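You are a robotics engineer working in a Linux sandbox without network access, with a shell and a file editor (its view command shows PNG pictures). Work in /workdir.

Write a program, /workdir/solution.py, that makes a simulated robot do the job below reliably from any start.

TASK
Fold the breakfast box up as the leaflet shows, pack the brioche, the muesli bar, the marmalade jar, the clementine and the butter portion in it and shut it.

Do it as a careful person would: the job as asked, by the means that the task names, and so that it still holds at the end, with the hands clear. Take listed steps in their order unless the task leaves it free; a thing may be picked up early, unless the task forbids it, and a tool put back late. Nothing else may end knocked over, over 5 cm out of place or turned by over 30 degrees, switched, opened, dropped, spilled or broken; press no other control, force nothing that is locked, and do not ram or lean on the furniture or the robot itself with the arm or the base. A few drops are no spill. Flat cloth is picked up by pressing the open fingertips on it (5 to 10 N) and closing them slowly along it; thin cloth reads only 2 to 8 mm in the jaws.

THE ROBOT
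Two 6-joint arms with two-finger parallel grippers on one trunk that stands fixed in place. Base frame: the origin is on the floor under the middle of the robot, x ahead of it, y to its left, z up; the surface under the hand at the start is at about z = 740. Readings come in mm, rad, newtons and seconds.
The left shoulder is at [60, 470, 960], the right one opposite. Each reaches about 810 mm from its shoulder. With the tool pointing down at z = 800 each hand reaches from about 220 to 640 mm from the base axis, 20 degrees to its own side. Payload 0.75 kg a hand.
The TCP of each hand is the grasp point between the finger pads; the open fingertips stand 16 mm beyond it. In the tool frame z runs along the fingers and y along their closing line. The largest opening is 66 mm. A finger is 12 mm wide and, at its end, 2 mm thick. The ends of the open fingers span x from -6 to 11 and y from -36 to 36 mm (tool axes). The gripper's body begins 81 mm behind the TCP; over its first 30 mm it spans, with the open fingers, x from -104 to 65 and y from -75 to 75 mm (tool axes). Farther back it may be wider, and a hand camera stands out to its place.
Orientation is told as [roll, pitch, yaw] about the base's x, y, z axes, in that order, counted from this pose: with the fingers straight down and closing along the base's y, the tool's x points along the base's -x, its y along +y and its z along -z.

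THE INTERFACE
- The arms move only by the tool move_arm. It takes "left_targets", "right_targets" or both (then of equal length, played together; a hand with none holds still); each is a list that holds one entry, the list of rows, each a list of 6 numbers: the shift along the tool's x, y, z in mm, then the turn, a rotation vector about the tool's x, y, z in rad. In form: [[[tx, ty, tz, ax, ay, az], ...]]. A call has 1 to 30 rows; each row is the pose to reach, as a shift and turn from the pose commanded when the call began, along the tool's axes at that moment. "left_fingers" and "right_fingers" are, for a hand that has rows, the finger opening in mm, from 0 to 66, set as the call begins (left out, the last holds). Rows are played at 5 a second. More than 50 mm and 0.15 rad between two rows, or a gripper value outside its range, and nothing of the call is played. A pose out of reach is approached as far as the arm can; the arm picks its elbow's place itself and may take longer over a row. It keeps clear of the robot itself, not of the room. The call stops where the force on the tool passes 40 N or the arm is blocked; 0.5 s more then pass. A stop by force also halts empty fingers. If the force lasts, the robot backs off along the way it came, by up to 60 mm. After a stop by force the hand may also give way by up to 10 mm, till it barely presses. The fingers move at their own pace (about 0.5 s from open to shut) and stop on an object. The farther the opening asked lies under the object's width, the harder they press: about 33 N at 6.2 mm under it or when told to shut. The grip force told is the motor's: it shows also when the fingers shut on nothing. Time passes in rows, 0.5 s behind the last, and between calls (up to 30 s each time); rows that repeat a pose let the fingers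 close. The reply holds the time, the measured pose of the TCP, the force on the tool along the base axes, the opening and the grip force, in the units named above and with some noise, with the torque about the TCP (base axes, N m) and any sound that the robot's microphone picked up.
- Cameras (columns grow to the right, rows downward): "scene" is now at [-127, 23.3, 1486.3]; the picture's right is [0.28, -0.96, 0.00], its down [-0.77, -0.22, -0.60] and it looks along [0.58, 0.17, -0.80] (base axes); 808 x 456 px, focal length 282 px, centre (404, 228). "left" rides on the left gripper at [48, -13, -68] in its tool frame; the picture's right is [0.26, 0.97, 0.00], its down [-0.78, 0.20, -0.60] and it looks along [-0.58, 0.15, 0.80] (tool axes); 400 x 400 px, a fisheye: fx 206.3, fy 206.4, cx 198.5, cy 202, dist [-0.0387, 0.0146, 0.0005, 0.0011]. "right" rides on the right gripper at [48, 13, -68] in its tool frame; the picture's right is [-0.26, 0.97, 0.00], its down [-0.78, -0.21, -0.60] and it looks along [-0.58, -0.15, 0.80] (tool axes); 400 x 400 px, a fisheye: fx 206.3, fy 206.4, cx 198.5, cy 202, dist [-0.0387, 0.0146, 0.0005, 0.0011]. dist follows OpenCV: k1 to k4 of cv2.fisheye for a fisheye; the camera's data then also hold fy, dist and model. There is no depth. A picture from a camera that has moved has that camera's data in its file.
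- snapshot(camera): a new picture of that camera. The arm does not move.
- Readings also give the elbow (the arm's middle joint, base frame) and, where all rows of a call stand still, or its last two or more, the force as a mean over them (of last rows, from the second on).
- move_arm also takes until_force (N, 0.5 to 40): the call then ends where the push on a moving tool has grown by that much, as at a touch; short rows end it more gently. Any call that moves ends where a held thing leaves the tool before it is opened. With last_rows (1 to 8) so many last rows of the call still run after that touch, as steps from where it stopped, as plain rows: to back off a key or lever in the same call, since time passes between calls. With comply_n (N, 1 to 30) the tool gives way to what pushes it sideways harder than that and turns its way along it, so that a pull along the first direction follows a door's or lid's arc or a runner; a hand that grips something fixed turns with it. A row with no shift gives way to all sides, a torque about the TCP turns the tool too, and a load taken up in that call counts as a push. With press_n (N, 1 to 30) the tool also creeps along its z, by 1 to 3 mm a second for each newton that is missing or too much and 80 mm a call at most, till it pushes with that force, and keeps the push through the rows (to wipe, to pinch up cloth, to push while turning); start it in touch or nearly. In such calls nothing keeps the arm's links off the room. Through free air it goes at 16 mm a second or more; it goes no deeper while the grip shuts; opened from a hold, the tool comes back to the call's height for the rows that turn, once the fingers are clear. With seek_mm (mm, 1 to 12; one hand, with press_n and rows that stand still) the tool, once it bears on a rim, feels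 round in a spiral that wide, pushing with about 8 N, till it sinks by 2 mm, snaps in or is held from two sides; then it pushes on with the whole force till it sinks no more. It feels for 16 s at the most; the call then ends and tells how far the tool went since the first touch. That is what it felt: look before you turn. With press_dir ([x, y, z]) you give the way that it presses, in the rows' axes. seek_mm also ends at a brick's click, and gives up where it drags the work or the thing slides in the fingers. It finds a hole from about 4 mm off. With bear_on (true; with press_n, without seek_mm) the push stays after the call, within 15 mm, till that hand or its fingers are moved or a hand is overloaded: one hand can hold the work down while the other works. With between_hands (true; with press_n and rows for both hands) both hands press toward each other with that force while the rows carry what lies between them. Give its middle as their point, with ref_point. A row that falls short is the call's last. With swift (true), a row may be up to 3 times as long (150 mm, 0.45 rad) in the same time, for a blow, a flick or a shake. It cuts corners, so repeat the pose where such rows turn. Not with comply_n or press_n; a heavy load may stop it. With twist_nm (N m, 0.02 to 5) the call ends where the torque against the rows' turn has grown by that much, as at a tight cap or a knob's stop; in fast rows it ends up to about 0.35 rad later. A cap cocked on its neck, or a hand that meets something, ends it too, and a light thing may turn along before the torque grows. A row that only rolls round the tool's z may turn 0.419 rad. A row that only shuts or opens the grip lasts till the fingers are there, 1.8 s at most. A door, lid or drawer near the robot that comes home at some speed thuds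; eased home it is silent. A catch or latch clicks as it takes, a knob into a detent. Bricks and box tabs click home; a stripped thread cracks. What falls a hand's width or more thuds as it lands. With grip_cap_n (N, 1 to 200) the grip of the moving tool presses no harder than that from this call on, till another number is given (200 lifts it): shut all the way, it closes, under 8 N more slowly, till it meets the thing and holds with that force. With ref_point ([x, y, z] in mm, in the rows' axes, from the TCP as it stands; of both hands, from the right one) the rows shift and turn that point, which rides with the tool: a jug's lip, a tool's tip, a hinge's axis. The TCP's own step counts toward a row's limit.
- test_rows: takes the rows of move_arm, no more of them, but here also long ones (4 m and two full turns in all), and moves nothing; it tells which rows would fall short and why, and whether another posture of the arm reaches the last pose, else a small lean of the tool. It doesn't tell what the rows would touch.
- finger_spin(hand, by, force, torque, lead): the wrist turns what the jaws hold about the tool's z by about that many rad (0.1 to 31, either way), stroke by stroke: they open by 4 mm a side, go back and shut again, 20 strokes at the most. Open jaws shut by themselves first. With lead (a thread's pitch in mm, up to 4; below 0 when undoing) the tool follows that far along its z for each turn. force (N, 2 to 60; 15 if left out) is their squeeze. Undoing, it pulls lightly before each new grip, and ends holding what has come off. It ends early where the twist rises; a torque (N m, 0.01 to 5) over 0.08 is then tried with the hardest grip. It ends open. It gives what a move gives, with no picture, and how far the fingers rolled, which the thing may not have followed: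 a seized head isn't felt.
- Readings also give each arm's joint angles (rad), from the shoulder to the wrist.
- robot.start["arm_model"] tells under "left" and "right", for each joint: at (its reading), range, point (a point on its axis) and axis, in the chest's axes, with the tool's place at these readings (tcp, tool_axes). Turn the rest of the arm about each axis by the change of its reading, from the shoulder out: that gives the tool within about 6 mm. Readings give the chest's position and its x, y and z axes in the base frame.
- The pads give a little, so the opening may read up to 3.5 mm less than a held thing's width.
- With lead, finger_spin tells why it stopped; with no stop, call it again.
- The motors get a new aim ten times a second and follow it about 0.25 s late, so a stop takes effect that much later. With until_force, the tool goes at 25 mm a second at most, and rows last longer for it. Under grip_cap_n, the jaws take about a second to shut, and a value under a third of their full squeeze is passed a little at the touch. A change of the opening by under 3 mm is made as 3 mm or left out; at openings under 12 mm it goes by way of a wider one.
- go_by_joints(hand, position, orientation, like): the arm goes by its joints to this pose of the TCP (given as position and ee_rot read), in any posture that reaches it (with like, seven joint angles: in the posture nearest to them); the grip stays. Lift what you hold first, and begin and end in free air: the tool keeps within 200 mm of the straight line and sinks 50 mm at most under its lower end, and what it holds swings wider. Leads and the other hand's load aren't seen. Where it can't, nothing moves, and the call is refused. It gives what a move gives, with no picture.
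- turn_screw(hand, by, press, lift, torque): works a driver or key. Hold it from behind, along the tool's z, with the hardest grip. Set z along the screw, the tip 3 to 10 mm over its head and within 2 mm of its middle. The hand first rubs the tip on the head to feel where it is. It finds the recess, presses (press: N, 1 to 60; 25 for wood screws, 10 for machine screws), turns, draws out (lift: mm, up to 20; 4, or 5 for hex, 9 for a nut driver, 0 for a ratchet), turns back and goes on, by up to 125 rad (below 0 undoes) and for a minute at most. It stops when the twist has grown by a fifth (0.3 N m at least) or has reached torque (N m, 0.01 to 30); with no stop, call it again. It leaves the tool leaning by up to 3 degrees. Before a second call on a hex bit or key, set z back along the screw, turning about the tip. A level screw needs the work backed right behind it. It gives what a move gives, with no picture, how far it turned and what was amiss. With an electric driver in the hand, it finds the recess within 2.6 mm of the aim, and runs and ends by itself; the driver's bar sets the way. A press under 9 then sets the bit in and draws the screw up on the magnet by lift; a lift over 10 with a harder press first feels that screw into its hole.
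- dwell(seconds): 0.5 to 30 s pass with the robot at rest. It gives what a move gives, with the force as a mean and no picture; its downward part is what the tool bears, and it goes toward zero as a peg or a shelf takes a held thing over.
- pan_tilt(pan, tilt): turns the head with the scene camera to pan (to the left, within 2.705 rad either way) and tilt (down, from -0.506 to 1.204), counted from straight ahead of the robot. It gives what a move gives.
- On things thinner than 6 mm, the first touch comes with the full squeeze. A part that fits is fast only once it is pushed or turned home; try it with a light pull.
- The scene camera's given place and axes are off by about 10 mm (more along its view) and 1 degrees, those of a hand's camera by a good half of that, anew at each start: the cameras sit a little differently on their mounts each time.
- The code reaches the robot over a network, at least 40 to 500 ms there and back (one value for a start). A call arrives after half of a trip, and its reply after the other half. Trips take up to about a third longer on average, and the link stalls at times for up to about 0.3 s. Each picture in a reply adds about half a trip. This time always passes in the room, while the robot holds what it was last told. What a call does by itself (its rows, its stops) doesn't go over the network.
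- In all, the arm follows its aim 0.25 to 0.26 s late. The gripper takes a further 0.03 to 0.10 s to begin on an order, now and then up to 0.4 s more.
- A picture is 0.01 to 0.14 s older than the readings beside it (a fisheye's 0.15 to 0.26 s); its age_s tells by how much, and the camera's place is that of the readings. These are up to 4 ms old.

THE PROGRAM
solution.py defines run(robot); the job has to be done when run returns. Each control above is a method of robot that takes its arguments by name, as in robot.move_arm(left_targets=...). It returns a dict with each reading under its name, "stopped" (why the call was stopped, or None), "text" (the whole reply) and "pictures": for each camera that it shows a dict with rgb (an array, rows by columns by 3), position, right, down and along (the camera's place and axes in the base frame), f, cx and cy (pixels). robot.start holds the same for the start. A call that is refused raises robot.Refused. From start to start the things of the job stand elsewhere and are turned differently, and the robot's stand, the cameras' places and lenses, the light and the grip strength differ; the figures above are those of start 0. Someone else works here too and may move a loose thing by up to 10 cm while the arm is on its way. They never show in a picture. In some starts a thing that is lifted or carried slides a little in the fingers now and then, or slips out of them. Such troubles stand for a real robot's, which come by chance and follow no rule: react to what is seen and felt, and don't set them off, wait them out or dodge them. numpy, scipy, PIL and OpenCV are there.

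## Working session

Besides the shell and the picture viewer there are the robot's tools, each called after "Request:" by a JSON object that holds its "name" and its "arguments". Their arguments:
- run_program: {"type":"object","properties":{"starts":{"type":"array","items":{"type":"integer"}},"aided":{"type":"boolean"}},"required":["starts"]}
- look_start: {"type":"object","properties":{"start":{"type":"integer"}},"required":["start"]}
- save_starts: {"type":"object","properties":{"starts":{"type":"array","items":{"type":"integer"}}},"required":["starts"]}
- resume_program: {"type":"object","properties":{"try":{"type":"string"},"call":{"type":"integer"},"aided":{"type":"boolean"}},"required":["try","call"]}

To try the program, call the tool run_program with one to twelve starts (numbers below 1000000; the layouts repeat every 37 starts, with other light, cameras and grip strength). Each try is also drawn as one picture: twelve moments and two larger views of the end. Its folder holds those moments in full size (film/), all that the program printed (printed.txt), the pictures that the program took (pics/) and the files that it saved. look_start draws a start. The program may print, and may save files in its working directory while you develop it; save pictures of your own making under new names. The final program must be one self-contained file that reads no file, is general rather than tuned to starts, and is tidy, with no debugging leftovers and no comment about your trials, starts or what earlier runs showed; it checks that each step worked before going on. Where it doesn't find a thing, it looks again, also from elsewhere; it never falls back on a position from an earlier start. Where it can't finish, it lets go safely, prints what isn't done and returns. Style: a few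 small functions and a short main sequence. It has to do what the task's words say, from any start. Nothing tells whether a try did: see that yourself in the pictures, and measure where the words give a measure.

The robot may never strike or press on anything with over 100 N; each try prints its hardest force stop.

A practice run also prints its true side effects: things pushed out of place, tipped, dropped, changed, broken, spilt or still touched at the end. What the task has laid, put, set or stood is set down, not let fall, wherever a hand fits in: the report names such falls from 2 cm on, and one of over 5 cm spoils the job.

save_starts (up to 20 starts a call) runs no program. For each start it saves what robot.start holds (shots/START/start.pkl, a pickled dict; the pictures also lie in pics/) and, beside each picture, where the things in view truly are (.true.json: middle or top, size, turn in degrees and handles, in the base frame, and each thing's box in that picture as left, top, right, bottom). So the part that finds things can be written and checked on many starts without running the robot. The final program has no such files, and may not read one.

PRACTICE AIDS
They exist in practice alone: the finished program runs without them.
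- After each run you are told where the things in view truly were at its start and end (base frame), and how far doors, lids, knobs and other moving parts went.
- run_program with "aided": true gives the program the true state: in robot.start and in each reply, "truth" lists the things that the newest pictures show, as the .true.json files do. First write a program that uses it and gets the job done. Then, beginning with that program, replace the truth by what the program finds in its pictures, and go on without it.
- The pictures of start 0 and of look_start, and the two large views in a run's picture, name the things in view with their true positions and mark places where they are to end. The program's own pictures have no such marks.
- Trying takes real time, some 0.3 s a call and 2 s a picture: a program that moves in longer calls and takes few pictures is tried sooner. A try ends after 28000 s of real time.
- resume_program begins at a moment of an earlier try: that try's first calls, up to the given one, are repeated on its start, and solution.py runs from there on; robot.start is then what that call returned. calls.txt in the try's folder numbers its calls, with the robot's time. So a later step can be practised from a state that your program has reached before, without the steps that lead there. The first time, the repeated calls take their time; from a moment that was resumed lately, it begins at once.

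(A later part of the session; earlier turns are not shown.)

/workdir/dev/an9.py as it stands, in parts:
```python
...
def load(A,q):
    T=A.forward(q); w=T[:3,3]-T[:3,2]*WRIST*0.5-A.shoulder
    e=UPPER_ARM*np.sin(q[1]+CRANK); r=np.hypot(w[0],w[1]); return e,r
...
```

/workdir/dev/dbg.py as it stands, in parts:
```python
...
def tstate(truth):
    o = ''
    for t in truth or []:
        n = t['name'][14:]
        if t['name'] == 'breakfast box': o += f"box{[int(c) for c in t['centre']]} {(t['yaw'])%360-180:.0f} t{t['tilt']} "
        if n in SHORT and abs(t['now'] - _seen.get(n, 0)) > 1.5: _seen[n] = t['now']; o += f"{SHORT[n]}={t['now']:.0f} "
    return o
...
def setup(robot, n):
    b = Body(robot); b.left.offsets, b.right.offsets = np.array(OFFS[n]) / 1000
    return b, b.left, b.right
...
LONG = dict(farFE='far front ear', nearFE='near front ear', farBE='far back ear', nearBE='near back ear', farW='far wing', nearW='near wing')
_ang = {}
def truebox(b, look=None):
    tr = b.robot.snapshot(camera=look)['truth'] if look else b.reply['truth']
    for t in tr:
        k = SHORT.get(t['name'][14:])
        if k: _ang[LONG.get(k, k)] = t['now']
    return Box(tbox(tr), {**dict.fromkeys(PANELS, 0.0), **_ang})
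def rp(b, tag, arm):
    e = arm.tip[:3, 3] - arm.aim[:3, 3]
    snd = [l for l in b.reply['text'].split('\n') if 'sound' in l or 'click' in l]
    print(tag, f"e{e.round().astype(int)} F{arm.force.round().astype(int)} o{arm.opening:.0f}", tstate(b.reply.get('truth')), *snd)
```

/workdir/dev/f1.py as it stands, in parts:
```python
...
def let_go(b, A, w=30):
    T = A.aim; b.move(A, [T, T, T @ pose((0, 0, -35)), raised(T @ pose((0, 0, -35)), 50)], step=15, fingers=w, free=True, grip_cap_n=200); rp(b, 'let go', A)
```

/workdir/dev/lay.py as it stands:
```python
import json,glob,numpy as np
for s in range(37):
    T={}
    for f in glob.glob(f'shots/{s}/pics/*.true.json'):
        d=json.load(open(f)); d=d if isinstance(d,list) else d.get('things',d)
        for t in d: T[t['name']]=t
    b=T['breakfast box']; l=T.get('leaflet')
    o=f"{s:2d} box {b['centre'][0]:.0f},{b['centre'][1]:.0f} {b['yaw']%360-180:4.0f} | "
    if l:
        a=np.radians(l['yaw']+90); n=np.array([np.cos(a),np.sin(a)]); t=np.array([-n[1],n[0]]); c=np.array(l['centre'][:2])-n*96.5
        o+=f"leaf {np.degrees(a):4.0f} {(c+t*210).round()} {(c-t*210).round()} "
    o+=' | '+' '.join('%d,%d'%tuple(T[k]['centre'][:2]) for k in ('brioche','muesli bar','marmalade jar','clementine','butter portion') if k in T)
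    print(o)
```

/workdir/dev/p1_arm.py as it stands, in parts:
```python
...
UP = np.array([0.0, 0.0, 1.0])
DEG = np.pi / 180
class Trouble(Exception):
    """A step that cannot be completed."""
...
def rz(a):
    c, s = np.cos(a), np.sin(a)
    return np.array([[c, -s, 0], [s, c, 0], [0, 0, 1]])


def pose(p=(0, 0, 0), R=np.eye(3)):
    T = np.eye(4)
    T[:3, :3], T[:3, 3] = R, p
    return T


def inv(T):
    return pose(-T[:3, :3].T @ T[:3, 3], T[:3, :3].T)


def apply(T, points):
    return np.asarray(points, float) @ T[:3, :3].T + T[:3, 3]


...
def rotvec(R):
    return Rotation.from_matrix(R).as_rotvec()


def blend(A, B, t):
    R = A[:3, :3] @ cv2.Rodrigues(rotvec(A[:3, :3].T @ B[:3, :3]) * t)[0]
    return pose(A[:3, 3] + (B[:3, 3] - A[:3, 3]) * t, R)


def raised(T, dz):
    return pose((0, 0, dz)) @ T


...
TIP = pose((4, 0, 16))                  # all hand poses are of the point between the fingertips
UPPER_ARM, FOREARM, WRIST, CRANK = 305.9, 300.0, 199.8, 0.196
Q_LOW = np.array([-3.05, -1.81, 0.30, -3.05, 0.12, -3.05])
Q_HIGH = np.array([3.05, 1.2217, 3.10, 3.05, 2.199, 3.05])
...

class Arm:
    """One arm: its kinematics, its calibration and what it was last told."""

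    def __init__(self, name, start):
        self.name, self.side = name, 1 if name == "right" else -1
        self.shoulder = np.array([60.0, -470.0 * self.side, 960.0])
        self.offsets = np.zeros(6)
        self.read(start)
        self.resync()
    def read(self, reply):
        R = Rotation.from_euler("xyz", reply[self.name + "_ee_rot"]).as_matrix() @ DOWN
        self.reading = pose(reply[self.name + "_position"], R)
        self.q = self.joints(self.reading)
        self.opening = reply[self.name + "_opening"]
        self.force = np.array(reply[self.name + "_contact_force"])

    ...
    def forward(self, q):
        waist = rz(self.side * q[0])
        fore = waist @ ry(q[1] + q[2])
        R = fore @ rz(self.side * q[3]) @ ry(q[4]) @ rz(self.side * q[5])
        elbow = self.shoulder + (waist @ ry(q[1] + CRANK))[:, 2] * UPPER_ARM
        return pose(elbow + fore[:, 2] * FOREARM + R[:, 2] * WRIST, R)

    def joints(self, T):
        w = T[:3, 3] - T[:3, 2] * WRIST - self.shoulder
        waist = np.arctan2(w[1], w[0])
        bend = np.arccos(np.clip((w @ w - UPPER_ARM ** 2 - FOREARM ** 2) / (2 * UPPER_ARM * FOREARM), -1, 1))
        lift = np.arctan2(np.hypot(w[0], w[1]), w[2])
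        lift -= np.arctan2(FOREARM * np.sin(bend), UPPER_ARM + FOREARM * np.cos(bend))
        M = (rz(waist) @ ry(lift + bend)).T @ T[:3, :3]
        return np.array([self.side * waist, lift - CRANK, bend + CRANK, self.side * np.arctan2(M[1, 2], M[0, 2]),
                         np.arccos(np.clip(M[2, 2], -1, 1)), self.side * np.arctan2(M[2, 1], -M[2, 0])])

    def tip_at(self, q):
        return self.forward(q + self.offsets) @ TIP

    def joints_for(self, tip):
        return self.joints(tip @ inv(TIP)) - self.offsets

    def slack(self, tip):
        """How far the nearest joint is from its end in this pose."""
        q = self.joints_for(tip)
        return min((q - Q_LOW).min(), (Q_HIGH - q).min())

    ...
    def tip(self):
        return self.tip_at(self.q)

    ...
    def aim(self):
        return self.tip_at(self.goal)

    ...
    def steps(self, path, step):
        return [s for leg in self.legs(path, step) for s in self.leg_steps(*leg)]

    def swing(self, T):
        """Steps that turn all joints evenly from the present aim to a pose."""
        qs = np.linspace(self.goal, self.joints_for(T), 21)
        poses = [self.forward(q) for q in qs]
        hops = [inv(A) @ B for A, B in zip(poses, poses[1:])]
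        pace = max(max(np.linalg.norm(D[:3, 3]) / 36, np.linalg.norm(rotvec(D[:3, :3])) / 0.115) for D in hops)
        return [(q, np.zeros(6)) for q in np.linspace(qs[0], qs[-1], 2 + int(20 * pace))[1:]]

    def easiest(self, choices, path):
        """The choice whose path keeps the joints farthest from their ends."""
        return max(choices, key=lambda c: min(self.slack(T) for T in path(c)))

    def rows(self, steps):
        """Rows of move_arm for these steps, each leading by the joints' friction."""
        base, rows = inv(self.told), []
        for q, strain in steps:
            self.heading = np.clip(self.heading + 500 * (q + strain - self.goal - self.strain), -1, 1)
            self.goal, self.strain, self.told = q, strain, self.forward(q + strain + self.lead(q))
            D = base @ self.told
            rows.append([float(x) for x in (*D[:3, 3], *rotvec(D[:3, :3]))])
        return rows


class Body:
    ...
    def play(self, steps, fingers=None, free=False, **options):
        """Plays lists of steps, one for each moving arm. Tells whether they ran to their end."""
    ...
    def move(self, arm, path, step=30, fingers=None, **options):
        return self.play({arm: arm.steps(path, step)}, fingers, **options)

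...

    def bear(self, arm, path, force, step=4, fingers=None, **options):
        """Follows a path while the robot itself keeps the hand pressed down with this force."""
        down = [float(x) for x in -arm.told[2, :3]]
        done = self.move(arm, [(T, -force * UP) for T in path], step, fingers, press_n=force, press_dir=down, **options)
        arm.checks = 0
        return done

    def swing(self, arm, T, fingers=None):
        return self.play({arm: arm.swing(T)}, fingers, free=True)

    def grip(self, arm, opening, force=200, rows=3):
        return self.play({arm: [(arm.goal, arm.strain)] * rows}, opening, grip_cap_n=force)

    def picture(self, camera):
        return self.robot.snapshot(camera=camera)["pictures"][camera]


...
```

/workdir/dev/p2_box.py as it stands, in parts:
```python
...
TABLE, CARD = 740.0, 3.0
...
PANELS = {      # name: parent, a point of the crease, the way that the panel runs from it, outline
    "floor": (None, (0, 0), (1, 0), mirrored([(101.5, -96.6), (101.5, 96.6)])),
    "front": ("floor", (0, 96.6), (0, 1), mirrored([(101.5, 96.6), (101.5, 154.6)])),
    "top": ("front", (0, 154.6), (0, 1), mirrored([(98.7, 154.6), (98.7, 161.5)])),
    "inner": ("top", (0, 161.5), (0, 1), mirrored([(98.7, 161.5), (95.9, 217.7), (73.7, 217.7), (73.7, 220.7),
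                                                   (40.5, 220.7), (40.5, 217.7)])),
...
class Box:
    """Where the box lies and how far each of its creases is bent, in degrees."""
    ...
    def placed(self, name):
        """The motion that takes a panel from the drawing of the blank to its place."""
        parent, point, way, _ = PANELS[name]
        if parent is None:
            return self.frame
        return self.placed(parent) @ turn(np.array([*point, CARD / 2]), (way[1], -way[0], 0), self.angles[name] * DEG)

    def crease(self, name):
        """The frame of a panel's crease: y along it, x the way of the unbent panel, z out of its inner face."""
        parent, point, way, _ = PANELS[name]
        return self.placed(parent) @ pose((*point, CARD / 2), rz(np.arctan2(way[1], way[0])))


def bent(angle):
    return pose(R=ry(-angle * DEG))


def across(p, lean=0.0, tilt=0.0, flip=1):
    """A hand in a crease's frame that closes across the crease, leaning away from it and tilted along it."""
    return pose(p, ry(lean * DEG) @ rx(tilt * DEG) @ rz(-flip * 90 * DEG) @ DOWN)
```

Request:
{"name": "resume_program", "arguments": {"try": "049_start26", "call": 205, "aided": true}}

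```text
start 26: the program ran to its end; ended at 516 s after 30 calls; force stops 0; side effects: bb box inner is still touched; picture: runs/050_start26/film.png
truly, at the start (base frame, mm): breakfast box middle [423.0, -117.0, 741.0], turned 168.0 degrees; brioche middle [413.0, 219.0, 757.0], turned -7.0 degrees; breakfast box inside top [422.0, -119.0, 743.0], turned 168.0 degrees; muesli bar middle [411.0, 337.0, 749.0], turned 127.0 degrees; marmalade jar middle [664.0, 177.0, 760.0], turned 74.0 degrees; clementine middle [554.0, 393.0, 759.0], turned 70.0 degrees; butter portion middle [271.0, 197.0, 748.0], turned 11.0 degrees; breakfast box right side middle [295.0, -90.0, 741.0], turned to 0.0 degrees (shut 90.0, open 0.0); breakfast box right front ear middle [320.0, 30.0, 741.0], turned to -0.0 degrees (shut 90.0, open 0.0); breakfast box right back ear middle [270.0, -210.0, 741.0], turned to 0.0 degrees (shut 90.0, open 0.0); breakfast box front wall middle [449.0, 6.0, 741.0], turned to -0.0 degrees (shut 90.0, open 0.0); breakfast box wall top middle [455.0, 38.0, 741.0], turned to -0.0 degrees (shut 90.0, open 0.0); breakfast box back wall middle [397.0, -240.0, 741.0], turned to -0.0 degrees (shut 90.0, open 0.0); breakfast box inner wall middle [462.0, 69.0, 741.0], turned to -0.0 degrees (shut 90.0, open 0.0); breakfast box right lid wing middle [254.0, -337.0, 741.0], turned to 0.0 degrees (shut 90.0, open 0.0); breakfast box left side middle [551.0, -144.0, 741.0], turned to 0.0 degrees (shut 90.0, open 0.0)
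truly, at the end (base frame, mm): breakfast box middle [377.0, -192.0, 741.0], turned 157.0 degrees; brioche middle [413.0, 219.0, 757.0], turned -7.0 degrees; breakfast box inside top [376.0, -194.0, 743.0], turned 157.0 degrees; muesli bar middle [411.0, 337.0, 749.0], turned 127.0 degrees; marmalade jar middle [664.0, 177.0, 760.0], turned 74.0 degrees; clementine middle [554.0, 393.0, 759.0], turned 70.0 degrees; butter portion middle [271.0, 197.0, 748.0], turned 11.0 degrees; breakfast box inner wall middle [413.0, -106.0, 823.0], turned to 14.6 degrees (shut 90.0, open 0.0); breakfast box wall top middle [421.0, -86.0, 799.0], turned to 48.6 degrees (shut 90.0, open 0.0); breakfast box front wall middle [418.0, -94.0, 769.0], turned to 70.1 degrees (shut 90.0, open 0.0); breakfast box right front ear middle [339.0, -72.0, 778.0], turned to 84.3 degrees (shut 90.0, open 0.0); breakfast box left back ear middle [415.0, -313.0, 778.0], turned to 82.3 degrees (shut 90.0, open 0.0); breakfast box left side middle [478.0, -234.0, 769.0], turned to 73.2 degrees (shut 90.0, open 0.0); breakfast box left front ear middle [490.0, -135.0, 778.0], turned to 83.6 degrees (shut 90.0, open 0.0); breakfast box right side middle [275.0, -150.0, 769.0], turned to 73.4 degrees (shut 90.0, open 0.0); breakfast box back wall middle [328.0, -308.0, 741.0], turned to -0.0 degrees (shut 90.0, open 0.0)
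truly, parts that move: breakfast box right side turns from 90 (shut) to 0 (open) degrees: 0 at the start, 0 to 90 on the way, 73.4 at the end; breakfast box right front ear turns from 90 (shut) to 0 (open) degrees: -0 at the start, -0 to 126.9 on the way, 84.3 at the end; breakfast box right back ear turns from 90 (shut) to 0 (open) degrees: 0 at the start, 0 to 82.5 on the way, 82.5 at the end; breakfast box front wall turns from 90 (shut) to 0 (open) degrees: -0 at the start, -0.1 to 90.6 on the way, 70.1 at the end; breakfast box wall top turns from 90 (shut) to 0 (open) degrees: -0 at the start, -0 to 70.8 on the way, 48.6 at the end; breakfast box back wall turns from 90 (shut) to 0 (open) degrees: -0 at the start, -0.1 to 1.1 on the way, -0 at the end; breakfast box inner wall turns from 90 (shut) to 0 (open) degrees: -0 at the start, -0 to 26.4 on the way, 14.6 at the end; breakfast box right lid wing turns from 90 (shut) to 0 (open) degrees: 0 at the start, 0 to 0 on the way, 0 at the end
tilt e[-2  1 -4] F[ 6  2 -5] o2 box[388, -190, 756] -25 t6 far=62 farBE=82 farFE=84 nearBE=82 near=71 
[-0.01, 0.19, 0.16, 0.26, 0.25, 0.26, 0.15] [-0.26, -0.1, 0.2, 0.39, 0.69, 0.94, 1.13]
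[0.03, 0.04, 0.08, 0.28, 0.27, 0.28, 0.16] [2.84, 3.01, -2.97, -2.77, -2.44, -2.17, -1.98]
20 e[ 2  5 -5] F[12 -7 -8] o0 box[387, -190, 742] -25 t0 inner=6 far=91 top=7 front=13 nearFE=84 
55 e[ 8  8 -3] F[ 4  0 -5] o0 box[388, -190, 741] -25 t0 inner=8 top=9 front=42 farFE=88 
90 e[10  7 -2] F[-10  11   2] o0 box[388, -190, 741] -25 t0 inner=7 top=8 front=79 
30 e[14  9  0] F[ 8 -7  0] o0 box[388, -190, 741] -25 t0 front=90 farFE=90 nearFE=92 
60 e[21 10  6] F[-4 12  6] o0 box[387, -192, 741] -24 t0 inner=13 top=28 nearFE=98 
90 e[19  6 14] F[-6 15 11] o0 box[387, -192, 741] -24 t0 top=61 nearFE=116 near=75 
open e[ 9 -2 16] F[  6 -12   2] o60 box[386, -193, 741] -24 t0 top=64 inner=10 
105 e[ 7 -5 22] F[-7 13 14] o60 box[386, -193, 741] -24 t0 inner=16 nearFE=118 near=79 
120 e[ 6 -9 30] F[-9 15 19] o55 box[387, -194, 741] -24 t0 inner=18 
135 e[  4 -14  37] F[-7 12 19] o48 box[387, -194, 741] -24 t0 inner=20 nearFE=121 near=81 
150 e[  3 -18  42] F[-6  9 22] o40 box[387, -194, 741] -24 t0 inner=22 top=65 
165 e[  4 -17  44] F[-9 15 24] o30 box[387, -194, 741] -24 t0 top=67 inner=26 nearFE=125 near=86 
180 e[  4 -19  45] F[-8 12 23] o26 box[387, -195, 741] -24 t0 
shut e[  5 -17  45] F[-9 14 25] o21 box[387, -195, 741] -24 t0 top=71 nearFE=127 near=90 
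let go e[ 3  3 -2] F[ 1  0 -4] o30 box[380, -186, 741] -23 t0 inner=15 top=49 front=74 nearFE=84 near=73 
let go e[-1  2 -3] F[ 2  0 -4] o30 box[377, -191, 741] -23 t0 front=70 far=73 farFE=84
```

```bash
cd /workdir
cat > dev/e36.py <<'EOF'
def run(robot):
    b, L, R = setup(robot, 26)
    b.play({R: R.steps([raised(R.tip, 30)], 30)}, free=True)
    box = truebox(b, 'scene'); H = box.crease('far'); a0 = box.angles['far']
    def at(a, r=40, f=None): return H @ bent(a - 90) @ across((0, 0, r), 0, 0, f or flip)
    flip = R.easiest((1, -1), lambda f: [at(a, 40, f) for a in range(70, 150, 5)]); print([float(round(R.slack(at(a)), 2)) for a in range(70, 151, 10)])
    b.swing(R, raised(at(a0, 70), 50), 36); b.move(R, [at(a0, 70), at(a0)], step=10, free=True); b.grip(R, 0, rows=1); b.picture('right')
    for a, f in ((125, 4), (135, 8), (145, 12), (146, 18)):
        b.move(R, [(at(x), f * (H @ bent(x))[:3, 2]) for x in np.linspace(a0, a, 2 + int(a - a0) // 5)[1:]], step=8); a0 = a; rp(b, a, R)
    robot.dwell(seconds=5)
    b.move(R, [at(x) for x in np.linspace(a0, 86, 12)], step=8); let_go(b, R)
EOF
./mk dev/f1.py dev/e36.py
```

```text
(no output)
```

Request:
{"name": "resume_program", "arguments": {"try": "044_start26", "call": 93, "aided": true}}

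```text
start 26: the program ran to its end; ended at 229 s after 13 calls; force stops 0; side effects: none; picture: runs/051_start26/film.png
truly, at the start (base frame, mm): breakfast box middle [423.0, -117.0, 741.0], turned 168.0 degrees; brioche middle [413.0, 219.0, 757.0], turned -7.0 degrees; breakfast box inside top [422.0, -119.0, 743.0], turned 168.0 degrees; muesli bar middle [411.0, 337.0, 749.0], turned 127.0 degrees; marmalade jar middle [664.0, 177.0, 760.0], turned 74.0 degrees; clementine middle [554.0, 393.0, 759.0], turned 70.0 degrees; butter portion middle [271.0, 197.0, 748.0], turned 11.0 degrees; breakfast box right side middle [295.0, -90.0, 741.0], turned to 0.0 degrees (shut 90.0, open 0.0); breakfast box right front ear middle [320.0, 30.0, 741.0], turned to -0.0 degrees (shut 90.0, open 0.0); breakfast box right back ear middle [270.0, -210.0, 741.0], turned to 0.0 degrees (shut 90.0, open 0.0); breakfast box front wall middle [449.0, 6.0, 741.0], turned to -0.0 degrees (shut 90.0, open 0.0); breakfast box wall top middle [455.0, 38.0, 741.0], turned to -0.0 degrees (shut 90.0, open 0.0); breakfast box back wall middle [397.0, -240.0, 741.0], turned to -0.0 degrees (shut 90.0, open 0.0); breakfast box inner wall middle [462.0, 69.0, 741.0], turned to -0.0 degrees (shut 90.0, open 0.0); breakfast box right lid wing middle [254.0, -337.0, 741.0], turned to 0.0 degrees (shut 90.0, open 0.0); breakfast box left side middle [551.0, -144.0, 741.0], turned to 0.0 degrees (shut 90.0, open 0.0)
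truly, at the end (base frame, mm): breakfast box middle [423.0, -244.0, 742.0], turned 171.0 degrees; brioche middle [413.0, 219.0, 757.0], turned -7.0 degrees; breakfast box inside top [423.0, -246.0, 743.0], turned 171.0 degrees; muesli bar middle [411.0, 337.0, 749.0], turned 127.0 degrees; marmalade jar middle [664.0, 177.0, 760.0], turned 74.0 degrees; clementine middle [554.0, 393.0, 759.0], turned 70.0 degrees; butter portion middle [271.0, 197.0, 748.0], turned 11.0 degrees; breakfast box left side middle [526.0, -260.0, 771.0], turned to 85.4 degrees (shut 90.0, open 0.0); breakfast box left front ear middle [553.0, -141.0, 770.0], turned to -17.5 degrees (shut 90.0, open 0.0); breakfast box left back ear middle [514.0, -381.0, 770.0], turned to -14.0 degrees (shut 90.0, open 0.0); breakfast box front wall middle [442.0, -120.0, 742.0], turned to 0.8 degrees (shut 90.0, open 0.0); breakfast box back wall middle [404.0, -368.0, 742.0], turned to 0.0 degrees (shut 90.0, open 0.0); breakfast box wall top middle [447.0, -88.0, 742.0], turned to 0.6 degrees (shut 90.0, open 0.0); breakfast box inner wall middle [452.0, -56.0, 743.0], turned to 0.0 degrees (shut 90.0, open 0.0); breakfast box right side middle [294.0, -224.0, 742.0], turned to 0.6 degrees (shut 90.0, open 0.0); breakfast box left lid wing middle [504.0, -509.0, 742.0], turned to 0.0 degrees (shut 90.0, open 0.0)
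truly, parts that move: breakfast box right side turns from 90 (shut) to 0 (open) degrees: 0 at the start, 0 to 0.6 on the way, 0.6 at the end; breakfast box right front ear turns from 90 (shut) to 0 (open) degrees: -0 at the start, -0 to 7.5 on the way, 7.5 at the end; breakfast box right back ear turns from 90 (shut) to 0 (open) degrees: 0 at the start, 0 to 0 on the way, 0 at the end; breakfast box front wall turns from 90 (shut) to 0 (open) degrees: -0 at the start, -0 to 1.2 on the way, 0.8 at the end; breakfast box wall top turns from 90 (shut) to 0 (open) degrees: -0 at the start, -0 to 0.6 on the way, 0.6 at the end; breakfast box back wall turns from 90 (shut) to 0 (open) degrees: -0 at the start, -1.5 to -0 on the way, 0 at the end; breakfast box inner wall turns from 90 (shut) to 0 (open) degrees: -0 at the start, -0 to -0 on the way, 0 at the end; breakfast box right lid wing turns from 90 (shut) to 0 (open) degrees: 0 at the start, 0 to 0 on the way, 0 at the end
[0.14, 0.34, 0.48, 0.58, 0.48, 0.35, 0.37, 0.52, 0.51]
125 e[-5  4  1] F[2 2 1] o2 box[414, -236, 742] -8 t0 far=122 farBE=4 nearFE=8 
135 e[-6  5 -1] F[-2 -4 16] o2 box[415, -235, 741] -9 t0 far=135 farBE=-0 
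145 e[-3  4  2] F[-2 -7 28] o2 box[415, -235, 741] -9 t0 far=141 farFE=-6 farBE=-6 
146 e[-4  4  0] F[ 0 -8 34] o2 box[415, -235, 741] -9 t0 far=144 farFE=-14 farBE=-14 
let go e[1 1 0] F[ 2  0 -4] o30 box[423, -244, 742] -9 t0 far=85 farFE=-18
```

```bash
cd /workdir
sed -n 1,30p dev/plan0.py | cut -c1-200; python dev/lay.py | cut -c1-170 | head -40
```

```text
import pickle
exec(open('dev/p1_arm.py').read()+open('dev/p2_box.py').read())
np.set_printoptions(suppress=True, precision=2, linewidth=200)
s=pickle.load(open('shots/26/start.pkl','rb')); L,R=Arm('left',s),Arm('right',s)
HULL=np.array([(x,y,z) for x in(-32,24) for y in(-75,75) for z in(-86,-110)]+[(x,y,z) for x in(-108,) for y in(-22,22) for z in(-101,-151)]+[(61,y,z) for y in(-28,28) for z in (-72,-110)])
def ev(arm,path):
    sl=min(arm.slack(T) for T in path); P=np.concatenate([apply(T,HULL) for T in path])
    low=P[P[:,2]<850]
    return '%.2f z%.0f x%.0f X%.0f'%(sl,P[:,2].min()-740,low[:,0].min() if len(low) else 0,(P[:,0]-.36*(P[:,2]-740)).max())
if __name__=='__main__':
  for x,y,th in((360,-280,-10),(360,-280,-25),(430,-280,-20),(400,-340,-20)):
    box=Box(pose((x,y,740),rz(th*DEG))); print(x,y,th)
    for n in('far','near'):
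        H=box.crease(n)
        for yy in(106,-106): print(' ',n,'slit',yy,[ev(R,[H@bent(a)@across((29,yy,0),0,0,f) for a in range(0,51,5)]) for f in(1,-1)])
        for yy in(40,-40): print(' ',n,'over',yy,[ev(R,[H@bent(a)@across((10,yy,0),90,0,f) for a in range(80,136,5)]) for f in(1,-1)])
        box.angles[n]=90
        for e in(' front ear',' back ear'):
            H=box.crease(n+e); sg=np.sign(H[2,1])
            print(' ',n+e,[ev(R,[H@bent(a)@across((35,30*sg,0),90,-90*sg,f) for a in range(0,151,10)]) for f in(1,-1)])
 0 box 353,-138  -31 |  | 341,111 425,137 556,177 549,100 258,223
 1 box 452,-145  -11 |  | 305,127 440,258 509,284 574,181 498,153
 2 box 338,-170    1 |  | 429,167 643,125 527,84 575,-78 275,125
 3 box 427,-372  -35 |  | 413,128 468,-38 576,115 365,-37 580,-35
 4 box 487,-150   11 |  | 332,200 428,296 603,285 690,212 554,146
 5 box 334,-258    1 |  | 384,14 463,160 603,-69 302,114 510,-24
 6 box 347,-245  -42 |  | 345,165 577,59 452,134 310,18 452,12
 7 box 435,-220   14 |  | 386,236 514,193 598,91 305,34 303,155
 8 box 417,-275   -7 |  | 323,23 467,167 573,77 511,-9 294,124
 9 box 331,-234  -30 |  | 566,-22 305,159 427,38 290,43 413,117
10 box 264,-195  -15 |  | 520,138 335,146 547,-38 412,190 246,107
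11 box 418,-91  -10 |  | 334,310 325,193 458,267 586,126 232,42
12 box 323,-70    6 |  | 386,334 596,299 608,126 518,130 489,202
13 box 427,-178    0 |  | 333,143 447,148 568,164 578,85 249,5
14 box 383,-285   18 | leaf   -9 [675. -40.] [ 609. -455.]  | 333,151 450,67 569,118 539,-74 334,17
15 box 354,-222  -28 |  | 377,76 452,243 551,125 481,157 280,189
16 box 409,-96  -19 |  | 305,179 596,196 399,350 500,303 490,191
17 box 360,-182  -11 |  | 480,138 288,126 543,260 375,284 581,125
18 box 370,-246  -24 |  | 322,50 396,57 471,135 621,-82 365,205
19 box 342,-70   11 |  | 490,267 566,85 583,169 623,247 439,167
20 box 454,-276   20 |  | 324,71 622,163 561,-19 443,70 349,205
21 box 407,-193   -3 |  | 589,277 377,296 437,172 598,182 511,112
22 box 380,-331  -14 |  | 354,172 451,-13 580,3 472,167 221,26
23 box 326,-124  -10 |  | 585,60 499,195 380,283 608,209 249,243
24 box 406,-31  -23 |  | 273,241 464,245 608,202 612,114 543,386
25 box 379,-175   12 |  | 342,240 370,100 591,244 520,116 505,250
26 box 423,-117  -12 |  | 413,219 411,337 664,177 554,393 271,197
27 box 444,-135  -29 |  | 430,244 661,137 343,110 560,228 452,152
28 box 388,-158  -19 |  | 304,268 440,236 461,119 536,92 527,223
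29 box 432,-232   -9 |  | 317,50 415,135 489,151 597,176 271,152
30 box 364,-286  -28 |  | 318,40 444,91 627,123 531,-10 407,-8
31 box 419,-119   18 |  | 455,224 647,191 519,369 317,364 259,217
32 box 416,-218  -25 |  | 309,101 481,190 630,215 588,85 279,12
33 box 360,-122    7 |  | 311,176 549,118 570,228 396,250 497,183
34 box 371,-163   15 |  | 568,87 575,221 357,248 537,323 310,177
35 box 432,-177   16 |  | 327,107 444,116 604,47 466,262 243,132
36 box 425,-339   -3 |  | 343,-73 612,-90 545,87 475,-1 685,-175
```

```bash
cd /workdir && python - <<'EOF'
import json,glob,numpy as np
for n in (26,3,36,10):
    for f in sorted(glob.glob(f'shots/{n}/pics/*.true.json')):
        for t in json.load(open(f)):
            if not t['name'].startswith('breakfast') and t['name'] not in ('brioche','muesli bar','marmalade jar','clementine','butter portion'): print(n, t)
names={}
for f in glob.glob('shots/*/pics/*.true.json'):
    for t in json.load(open(f)): names[t['name']]=names.get(t['name'],0)+1
print({k:v for k,v in names.items() if not k.startswith('breakfast')})
EOF
python dev/top.py 10 3 36 24 >/dev/null; cat dev/top.py | head -30
```

```text
import sys,pickle,numpy as np,cv2
ims=[]
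for s in sys.argv[1:]:
    p=pickle.load(open(f'shots/{s}/start.pkl','rb'))['pictures']['scene']
    k=3.2; X,Y=np.meshgrid(np.arange(900,50,-k),np.arange(550,-850,-k),indexing='ij')
    d=np.stack([X,Y,X*0+740],-1)-p['position']; z=d@p['along']
    im=cv2.remap(p['rgb'],(p['cx']+p['f']*(d@p['right'])/z).astype('f4'),(p['cy']+p['f']*(d@p['down'])/z).astype('f4'),1)[...,::-1].copy()
    for x in (200,400,600,800): im[int((900-x)/k),::3]=(0,0,255)
    for y in (-600,-400,-200,0,200,400): im[::3,int((550-y)/k)]=(0,0,255) if y else (0,255,0)
    cv2.putText(im,s,(5,20),0,.7,(0,255,255),2); ims.append(im)
cv2.imwrite('view/top.png',np.vstack([np.hstack(ims[i:i+4]) for i in range(0,len(ims),4)]))Traceback (most recent call last):
  File "<stdin>", line 5, in <module>
TypeError: string indices must be integers, not 'str'
```

View /workdir/view/top.png

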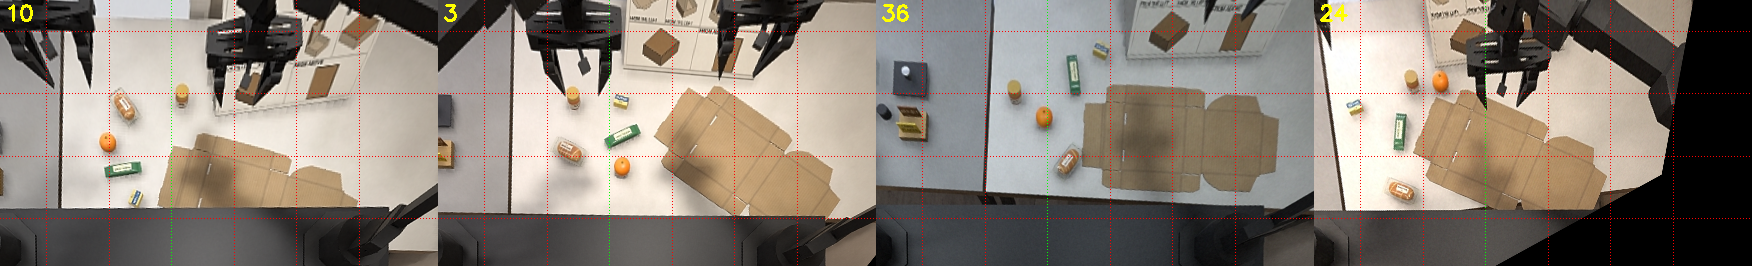

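```bash
cd /workdir && python - <<'EOF'
s = open('dev/p1_arm.py').read()
def sub(a, b, new):
    global s
    i = s.index(a); j = s.index(b, i); s = s[:i] + new + s[j:]
sub('    def joints(self, T)', '    def tip_at', '''    def joints(self, T):
        """The joint angles for a pose of the TCP, or for a stack of poses."""
        w = T[..., :3, 3] - T[..., :3, 2] * WRIST - self.shoulder
        waist = np.arctan2(w[..., 1], w[..., 0])
        bend = np.arccos(np.clip(((w * w).sum(-1) - UPPER_ARM ** 2 - FOREARM ** 2) / (2 * UPPER_ARM * FOREARM), -1, 1))
        lift = np.arctan2(np.hypot(w[..., 0], w[..., 1]), w[..., 2])
        lift -= np.arctan2(FOREARM * np.sin(bend), UPPER_ARM + FOREARM * np.cos(bend))
        level = (T[..., 0, :3] + 1j * T[..., 1, :3]) * np.exp(-1j * waist)[..., None]
        steep = (T[..., 2, :3] + 1j * level.real) * np.exp(-1j * (lift + bend))[..., None]
        return np.stack([self.side * waist, lift - CRANK, bend + CRANK,
                         self.side * np.arctan2(level.imag[..., 2], steep.imag[..., 2]),
                         np.arccos(np.clip(steep.real[..., 2], -1, 1)),
                         self.side * np.arctan2(steep.real[..., 1], -steep.real[..., 0])], -1)

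''')
s = s.replace("return min((q - Q_LOW).min(), (Q_HIGH - q).min())", "return np.minimum(q - Q_LOW, Q_HIGH - q).min(-1)")
sub('    def swing(self, T)', '    def rows(self', '''    def swing(self, postures):
        """Steps that turn all joints evenly from the present aim through these joint angles."""
        out = []
        for start, end in zip([self.goal, *postures], postures):
            poses = [self.forward(q) for q in np.linspace(start, end, 21)]
            hops = [inv(A) @ B for A, B in zip(poses, poses[1:])]
            pace = max(max(np.linalg.norm(D[:3, 3]) / 34, np.linalg.norm(rotvec(D[:3, :3])) / 0.115) for D in hops)
            out += [(q, np.zeros(6)) for q in np.linspace(start, end, 2 + int(20 * pace))[1:]]
        return out

''')
sub('    def bear(self', '    def grip(self', '''    def travel(self, arm, T, fingers=None):
        """Takes a hand to a pose by way of a drawn-up posture that clears everything on the table."""
        q = arm.joints_for(T)
        return self.play({arm: arm.swing([drawn_up(arm.goal), drawn_up(q), q])}, fingers, True, grip_cap_n=200)

    def retire(self, arm):
        """Draws an arm up and turns it out of the way."""
        aside = drawn_up(np.r_[0.15, arm.goal[1:]])
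        return self.play({arm: arm.swing([drawn_up(arm.goal), aside])}, free=True)

''')
s = s.replace('''class Arm:''', '''def drawn_up(q):
    return np.array([q[0], 0.04, 1.44, 0.0, 1.66, q[5]])


def backed(T, distance):
    return T @ pose((0, 0, -distance))


class Arm:''')
s = s.replace("UPPER_ARM, FOREARM,", "FLIPS = np.eye(4), np.diag([-1.0, -1.0, 1.0, 1.0])      # a hand works the same either way round\nUPPER_ARM, FOREARM,", 1)
open('dev/p1_arm.py', 'w').write(s)
s = open('dev/p2_box.py').read()
s = s.replace('''def bent(angle)''', '''def gripping(x, y, heading):
    """A hand that holds a panel by its faces, in its crease's frame, with the fingers pointing this way (degrees)."""
    return pose((x, y, 0), rz(heading * DEG) @ np.array([[0, 0, 1], [1, 0, 0], [0, 1, 0]]))


def bent(angle)''').replace('''    def crease(self, name):''', '''    def folded(self, angles):
        return Box(self.frame, {**self.angles, **angles})

    def outline(self, name, z=CARD / 2):
        return apply(self.placed(name), [(x, y, z) for x, y in PANELS[name][3]])

    def crease(self, name):''')
open('dev/p2_box.py', 'w').write(s)
EOF
cat > dev/p3_room.py <<'EOF'


# ---------------------------------------------------------------- room to work in

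HAND = np.array([(x, y, z, 1) for xs, w, zs in (((-32, 24), 75, (-86, -112)), ((-108,), 22, (-101, -151)),
                                                ((61,), 28, (-72, -110)), ((-35, 35), 35, (-240,)))
                 for x in xs for y in (-w, w) for z in zs], float).T
LEAFLET_WIDTH, LEAFLET_HEIGHT, LEAFLET_SLOPE = 420.0, 265.0, 0.364


class Room:
    """What stands round the box: the leaflet, the table's near edge, the wall on the right and the food."""

    def __init__(self, leaflet, edge, wall):
        self.leaflet, self.edge, self.wall, self.food = leaflet, edge, wall, {}

    def gap(self, points):
        x, y, z = np.moveaxis(apply(inv(self.leaflet), points), -1, 0)
        leaflet = np.maximum(np.maximum(LEAFLET_SLOPE * z - x, np.abs(y) - LEAFLET_WIDTH / 2), z - LEAFLET_HEIGHT)
        return np.minimum(leaflet, points[..., 1] - self.wall)

    def eases(self, arm, path):
        """For each way round of the hand: 1 or more if the path is comfortable, under 0 if it can't be done."""
        out = []
        for flip in FLIPS:
            points = np.swapaxes((path @ flip)[..., :3, :] @ HAND, -1, -2)
            platform = np.maximum(points[..., 0] - 180, points[..., 2] - 836)
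            gap = np.minimum(np.minimum(self.gap(points) - 5, platform), 20 * (points[..., 2] - TABLE - CARD))
            out.append(np.minimum(arm.slack(path @ flip) / 0.16, gap.min(-1) / 15).min(-1))
        return np.array(out)

    def ease(self, arm, path):
        return self.eases(arm, path).max(0)

    def footing(self, box, frames):
        """Like ease, for the box lying at each of these frames."""
        model = Box(np.eye(4), box.angles)
        rim = np.concatenate([np.linspace(P, np.roll(P, 1, 0), 3, endpoint=False).reshape(-1, 3)
                              for P in map(model.outline, PANELS)])
        points = rim @ np.swapaxes(frames[:, :3, :3], 1, 2) + frames[:, None, :3, 3]
        score = np.minimum((self.gap(points).min(1) - 8) / 15, apply(inv(self.edge), points[:, :12])[..., 0].min(1) / 30)
        for food in self.food.values():
            gap = (np.abs(apply(inv(food.frame), points)) - food.size / 2).max(-1).min(1)
            score = np.minimum(score, 0.6 + gap / 100)
        return score

    def best_frame(self, box, tasks):
        """Where the box should lie for these pairs of an arm and a plan."""
        frames = np.array([box.frame] + [pose((x, y, TABLE), rz(a * DEG)) for x in range(320, 521, 15)
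                                         for y in range(-340, 61, 20) for a in range(-42, 29, 7)])
        score = np.minimum(self.footing(box, frames), 1)
        for arm, plan in tasks:
            alive = score > min(score.max() - 0.5, 0)
            paths = frames[alive, None] @ plan(Box(np.eye(4), box.angles))
            score[alive] = np.minimum(score[alive], self.ease(arm, paths))
        way = np.linalg.norm((frames - box.frame)[:, :2] * (200, 0, 0, 1), axis=(1, 2))
        return frames[np.argmax(score - way / 1500 - 0.2 * (way > 0))]
EOF
cat > dev/p5_fold.py <<'EOF'


# ---------------------------------------------------------------- plans: paths of a hand, given the box

def outward(name):
    """The signs of x and y in the part of the blank where this panel's crease lies."""
    return np.sign(PANELS[name][1])


def turning(box, name, hand, angles):
    return np.array([box.crease(name) @ bent(a) @ hand for a in angles])


def plan_lift_ear(ear):
    """One fingertip stands at the ear's crease, the other takes its end by the edge, and the hand rolls."""
    x, y = outward(ear)
    return lambda box: turning(box, ear, across((28, -25 * x * y, 0.5), 3), np.r_[-1:3.5:0.35, 4:53:4])


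def plan_raise_side(ear):
    """The lifted ear, taken across its width, is the lever that raises its side wall."""
    side, (x, y) = PANELS[ear][0], outward(ear)

    def plan(box):
        middle = apply(bent(box.angles[side]), (29.4, 0, 10))[0]
        return turning(box, side, across((middle, 123 * x * y, 5.5)), range(0, 57, 4))
    return plan


def plan_fold(name, hand, start, end):
    return lambda box: turning(box, name, hand, np.linspace(box.angles[name] if start is None else start, end, 25))


def plan_hold(name, hand):
    return lambda box: turning(box, name, hand, [box.angles[name]])


def plan_side(side):
    return plan_fold(side, gripping(39, -30, 180), 88, 143)


def plan_ear(ear):
    x, y = outward(ear)
    return plan_fold(ear, gripping(34, -40 * x * y, 90 * x * y), None, 132)


# ---------------------------------------------------------------- handling the box

def arrive(job, arm, plan, opening, back=60, flip=None):
    """Brings a hand before the start of a plan, looks at the box from there and gives the path as it then is."""
    if flip is None:
        flip = FLIPS[np.argmax(job.room.eases(arm, plan(job.box)))]
    job.body.travel(arm, backed(plan(job.box)[0] @ flip, back), opening)
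    job.look(arm)
    return plan(job.box) @ flip


def take_panel(job, arm, plan, flip=None):
    """Grips a panel by its faces at the start of a plan and gives the path."""
    for _ in range(3):
        path = arrive(job, arm, plan, 32, flip=flip)
        job.body.move(arm, [backed(path[0], 30), path[0]], 12)
        job.body.grip(arm, 0, rows=1)
        if 1.0 < arm.opening < 14:
            return path
        let_go(job, arm)
    raise Trouble("the fingers find no card")


def let_go(job, arm, opening=26, back=60):
    job.body.move(arm, [arm.aim, arm.aim, backed(arm.aim, back)], 15, opening, grip_cap_n=200)


def place_box(job, tasks, handles):
    """Moves the box, by the best of these handles, to where the arms can do these tasks."""
    body, arm = job.body, job.body.right
    for _ in range(3):
        motion = job.room.best_frame(job.box, tasks + [(arm, handles[0][0])]) @ inv(job.box.frame)
        if np.allclose(motion, np.eye(4)):
            return
        eases = [job.room.eases(arm, np.array([blend(T, motion @ T, t) for t in np.linspace(0, 1, 12)]))
                 for T in (plan(job.box)[0] for plan, _ in handles)]
        best = np.argmax([min(e.max(), 1) for e in eases])
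        plan, take = handles[best]
        goal = motion @ job.box.frame
        hand = take(job, arm, plan, FLIPS[np.argmax(eases[best])])[0]
        body.move(arm, [raised(hand, 2), raised(goal @ inv(job.box.frame) @ hand, 2)], 10)
        job.box.frame = goal
        let_go(job, arm, min(66, arm.opening + 22))
        job.look(arm)


def lift_ear(job, ear):
    body, arm = job.body, job.body.right
    for attempt in range(5):
        path = arrive(job, arm, plan_lift_ear(ear), 66)
        landing = pose(job.box.crease(ear)[:3, 0] * 4) @ path[0]
        body.move(arm, [raised(landing, 10)], free=True)
        body.move(arm, [landing, (landing, -4 * UP)], 4)
        path = raised(path, np.clip(arm.tip[2, 3] - landing[2, 3], -3, 4))
        press = -(12 + attempt % 2 * 3) * UP
        body.move(arm, [(T, press) for T in path[:13]], 4, 57, grip_cap_n=5)
        body.move(arm, [(T, press * min(1, 1.9 - i / 8)) for i, T in enumerate(path[13:])], 6, 30, grip_cap_n=5)
        job.box.angles[ear] = 24 if arm.opening > 40 else 3
        body.robot.dwell(seconds=2)
        body.move(arm, [raised(path[-1], z) for z in (6, 8, 10)] + [raised(path[-5], 60)], 15, 66, grip_cap_n=200)
        job.look(arm)
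        if job.box.angles[ear] > 16:
            return
    raise Trouble(f"the {ear} doesn't come off the table")


def take_ear(job, arm, plan, flip=None):
    """Grips a lifted ear across its width at the start of a plan and gives the path."""
    for _ in range(3):
        path = arrive(job, arm, plan, 66, 70, flip)
        job.body.move(arm, [backed(path[0], 45), path[0]], 10)
        job.body.grip(arm, 30, 14, rows=4)
        if arm.opening > 36:
            return path
        let_go(job, arm, 66)
    raise Trouble("the fingers find no ear")


def overfold(job, arm, name, path, start, end, force=0.0, seconds=5):
    """Bends a held panel along the path, holds it there till the crease has set, and lets it spring back."""
    normals = turning(job.box, name, np.eye(4), np.linspace(start, end, len(path)))[:, :3, 2]
    forces = force * np.clip(np.linspace(-1.5, 1, len(path)), 0, 1)[:, None] * normals
    job.body.move(arm, list(zip(path, forces)), 10)
    job.body.robot.dwell(seconds=seconds)
    job.box.angles[name] = rest = 0.62 * (end - 9)
    job.body.move(arm, list(path[max(0, round((rest - start) / (end - start) * (len(path) - 1))):][::-1]), 10)


def raise_side(job, side):
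    body, arm = job.body, job.body.right
    ear = {"far": "far back ear", "near": "near front ear"}[side]
    tasks = [(arm, plan_lift_ear(ear)), (arm, plan_raise_side(ear)), (arm, plan_side(side))]
    if side == "near":
        place_box(job, tasks, side_handles("far"))
    lift_ear(job, ear)
    if side == "far":
        place_box(job, tasks[1:], [(plan_raise_side(ear), take_ear)])
    for _ in range(4):
        path = take_ear(job, arm, plan_raise_side(ear))
        body.move(arm, [(T, -3 * UP) for T in path], 6)
        body.robot.dwell(seconds=3)
        job.box.angles[side] = 0.62 * (job.box.angles[side] + 47)
        body.move(arm, [backed(path[-1], 3)] * 3 + [backed(path[-4], 45), backed(path[4], 80)], 12, 66, grip_cap_n=200)
        job.look(arm)
        if job.box.angles[side] > 42:
            break
    path = arrive(job, arm, plan_side(side), 44)
    start = pose(job.box.crease(side)[:3, :3] @ (28, 0, -15)) @ path[0]
    body.move(arm, [backed(start, 40), start], 12)
    body.move(arm, [blend(start, path[0], t) for t in np.linspace(0, 1, 7)], 12, 0, grip_cap_n=10)
    body.grip(arm, 0, rows=1); rp(body, 'shut', arm)
    body.move(arm, [arm.aim] * 2, fingers=12); job.box.angles[side] = 70; job.look(arm)
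    path = plan_side(side)(job.box) @ max(FLIPS, key=lambda f: (plan_side(side)(job.box)[0] @ f)[:3, 0] @ arm.aim[:3, 0])
    body.move(arm, [path[0]] * 3, fingers=0)
    overfold(job, arm, side, path, 88, 143, 13)
    let_go(job, arm)
    job.look(arm)


def side_handles(*sides):
    return [(plan_hold(side, gripping(38, 0, 180)), take_panel) for side in sides]


def fold_ears(job):
    arm = job.body.right
    ears = [name for name in PANELS if name.endswith("ear")]
    place_box(job, [(arm, plan_ear(ear)) for ear in ears], side_handles("near", "far"))
    for ear in ears:
        path = take_panel(job, arm, plan_ear(ear))
        overfold(job, arm, ear, path, job.box.angles[ear], 132, seconds=4)
        let_go(job, arm)
EOF
cat > dev/aid.py <<'EOF'

import time
class Job:
    def __init__(self, robot, n, angles=None):
        self.body, L, R = setup(robot, n)
        _ang.update(angles or {})
        self.room = Room(pose(({26: 690, 12: 600}[n], -200, 740)), pose((225, 0, 740)), -720)
        self.box = truebox(self.body, 'scene')
        class F: pass
        f = F(); f.frame, f.size = pose((420, FOODY + 30, 760)), np.array([400, 60, 40.]); self.room.food['x'] = f
    def look(self, arm):
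        self.box = truebox(self.body, arm.name); print('  look', tstate(_last[0]))
_best = Room.best_frame
def _best2(self, box, tasks):
    t = time.time(); F = _best(self, box, tasks); B = Box(F, box.angles)
    print('frame', F[:2, 3].round(), round(np.arctan2(F[1, 0], F[0, 0]) / DEG), 'foot %.1f' % self.footing(box, F[None])[0], [float(round(self.ease(a, p(B)), 1)) for a, p in tasks], '%.0fs' % (time.time() - t))
    return F
Room.best_frame = _best2
FOODY = 0
EOF
sed -i "s/^_ang = {}/_ang = {}; _last = [None]/; s/^    for t in tr:$/    _last[0] = tr\n    for t in tr:/" dev/dbg.py
cat > mk <<'EOF'
#!/bin/sh
cd /workdir; cat dev/p1_arm.py dev/p2_box.py dev/p3_room.py dev/p5_fold.py dev/dbg.py dev/aid.py "$@" > solution.py
EOF
cat > dev/e37.py <<'EOF'
def run(robot):
    job = Job(robot, 26); b = job.body
    b.retire(b.left)
    raise_side(job, 'far'); raise_side(job, 'near'); fold_ears(job); job.look(b.right)
EOF
./mk dev/e37.py; cat > dev/off.py <<'EOF'
import sys
exec(open('solution.py').read())
s = pickle.load(open('shots/26/start.pkl', 'rb')); L, R = Arm('left', s), Arm('right', s)
class F: pass
def mkroom(leaf, edge, foody):
    room = Room(pose((leaf, -300, 740)), pose((edge, 0, 740)), min(-700, foody - 800))
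    f = F(); f.frame, f.size = pose((420, foody + 30, 760)), np.array([400, 60, 40.]); room.food['x'] = f
    return room
ROOMS = [(690, 225, 100), (545, 225, 0), (600, 225, -40), (720, 280, -100)]
B0 = pose((400, -230, 740), rz(-10 * DEG))
exec(open(sys.argv[1]).read()) if len(sys.argv) > 1 else exec(sys.stdin.read())
EOF
python dev/off.py <<'EOF'
print(R.tip_at(drawn_up(np.zeros(6))), np.abs(R.forward(R.q) - R.reading).max())
for r in ROOMS:
    room = mkroom(*r); print(r); box = Box(B0)
    for side, ear in (('far', 'far back ear'), ('near', 'near front ear')):
        box.frame = room.best_frame(box, [(R, plan_lift_ear(ear)), (R, plan_raise_side(ear)), (R, plan_side(side))]); box.angles[side] = 83
    room.best_frame(box, [(R, plan_ear(e)) for e in PANELS if e.endswith('ear')])
EOF
```

```text
[[  -1.     0.     0.   426.6]
 [   0.     1.     0.  -470. ]
 [  -0.     0.    -1.  1068.8]
 [   0.     0.     0.     1. ]] 2.2737367544323206e-13
(690, 225, 100)
frame [ 400. -230.] -10 foot 1.6 [1.2, 1.0, 2.1] 0s
frame [ 400. -230.] -10 foot 1.6 [0.9, 0.9, 1.7] 0s
frame [ 425. -260.] -14 foot 1.9 [-0.0, 3.8, -280.6, 3.9, 1.4] 0s
(545, 225, 0)
frame [ 350. -200.] 0 foot 0.6 [1.0, 0.7, 1.8] 0s
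frame [ 395. -280.] -7 foot 1.1 [1.1, 1.5, 2.1] 0s
frame [ 395. -180.] -21 foot -0.0 [-1.9, 2.6, -280.6, 2.6, 0.9] 0s
(600, 225, -40)
frame [ 400. -230.] -10 foot 0.6 [1.2, 1.0, 2.1] 0s
frame [ 410. -300.] 0 foot 1.0 [1.5, 1.6, 2.0] 0s
frame [ 425. -300.] -21 foot -0.0 [-1.3, 4.1, -280.6, 4.0, 1.4] 0s
(720, 280, -100)
frame [ 455. -340.] -42 foot 0.7 [1.5, 1.7, 3.0] 0s
frame [ 455. -340.] 0 foot 0.8 [2.0, 1.4, 1.5] 0s
frame [ 455. -320.] -14 foot 0.6 [-0.0, 3.3, -280.6, 3.8, 1.9] 0s
```

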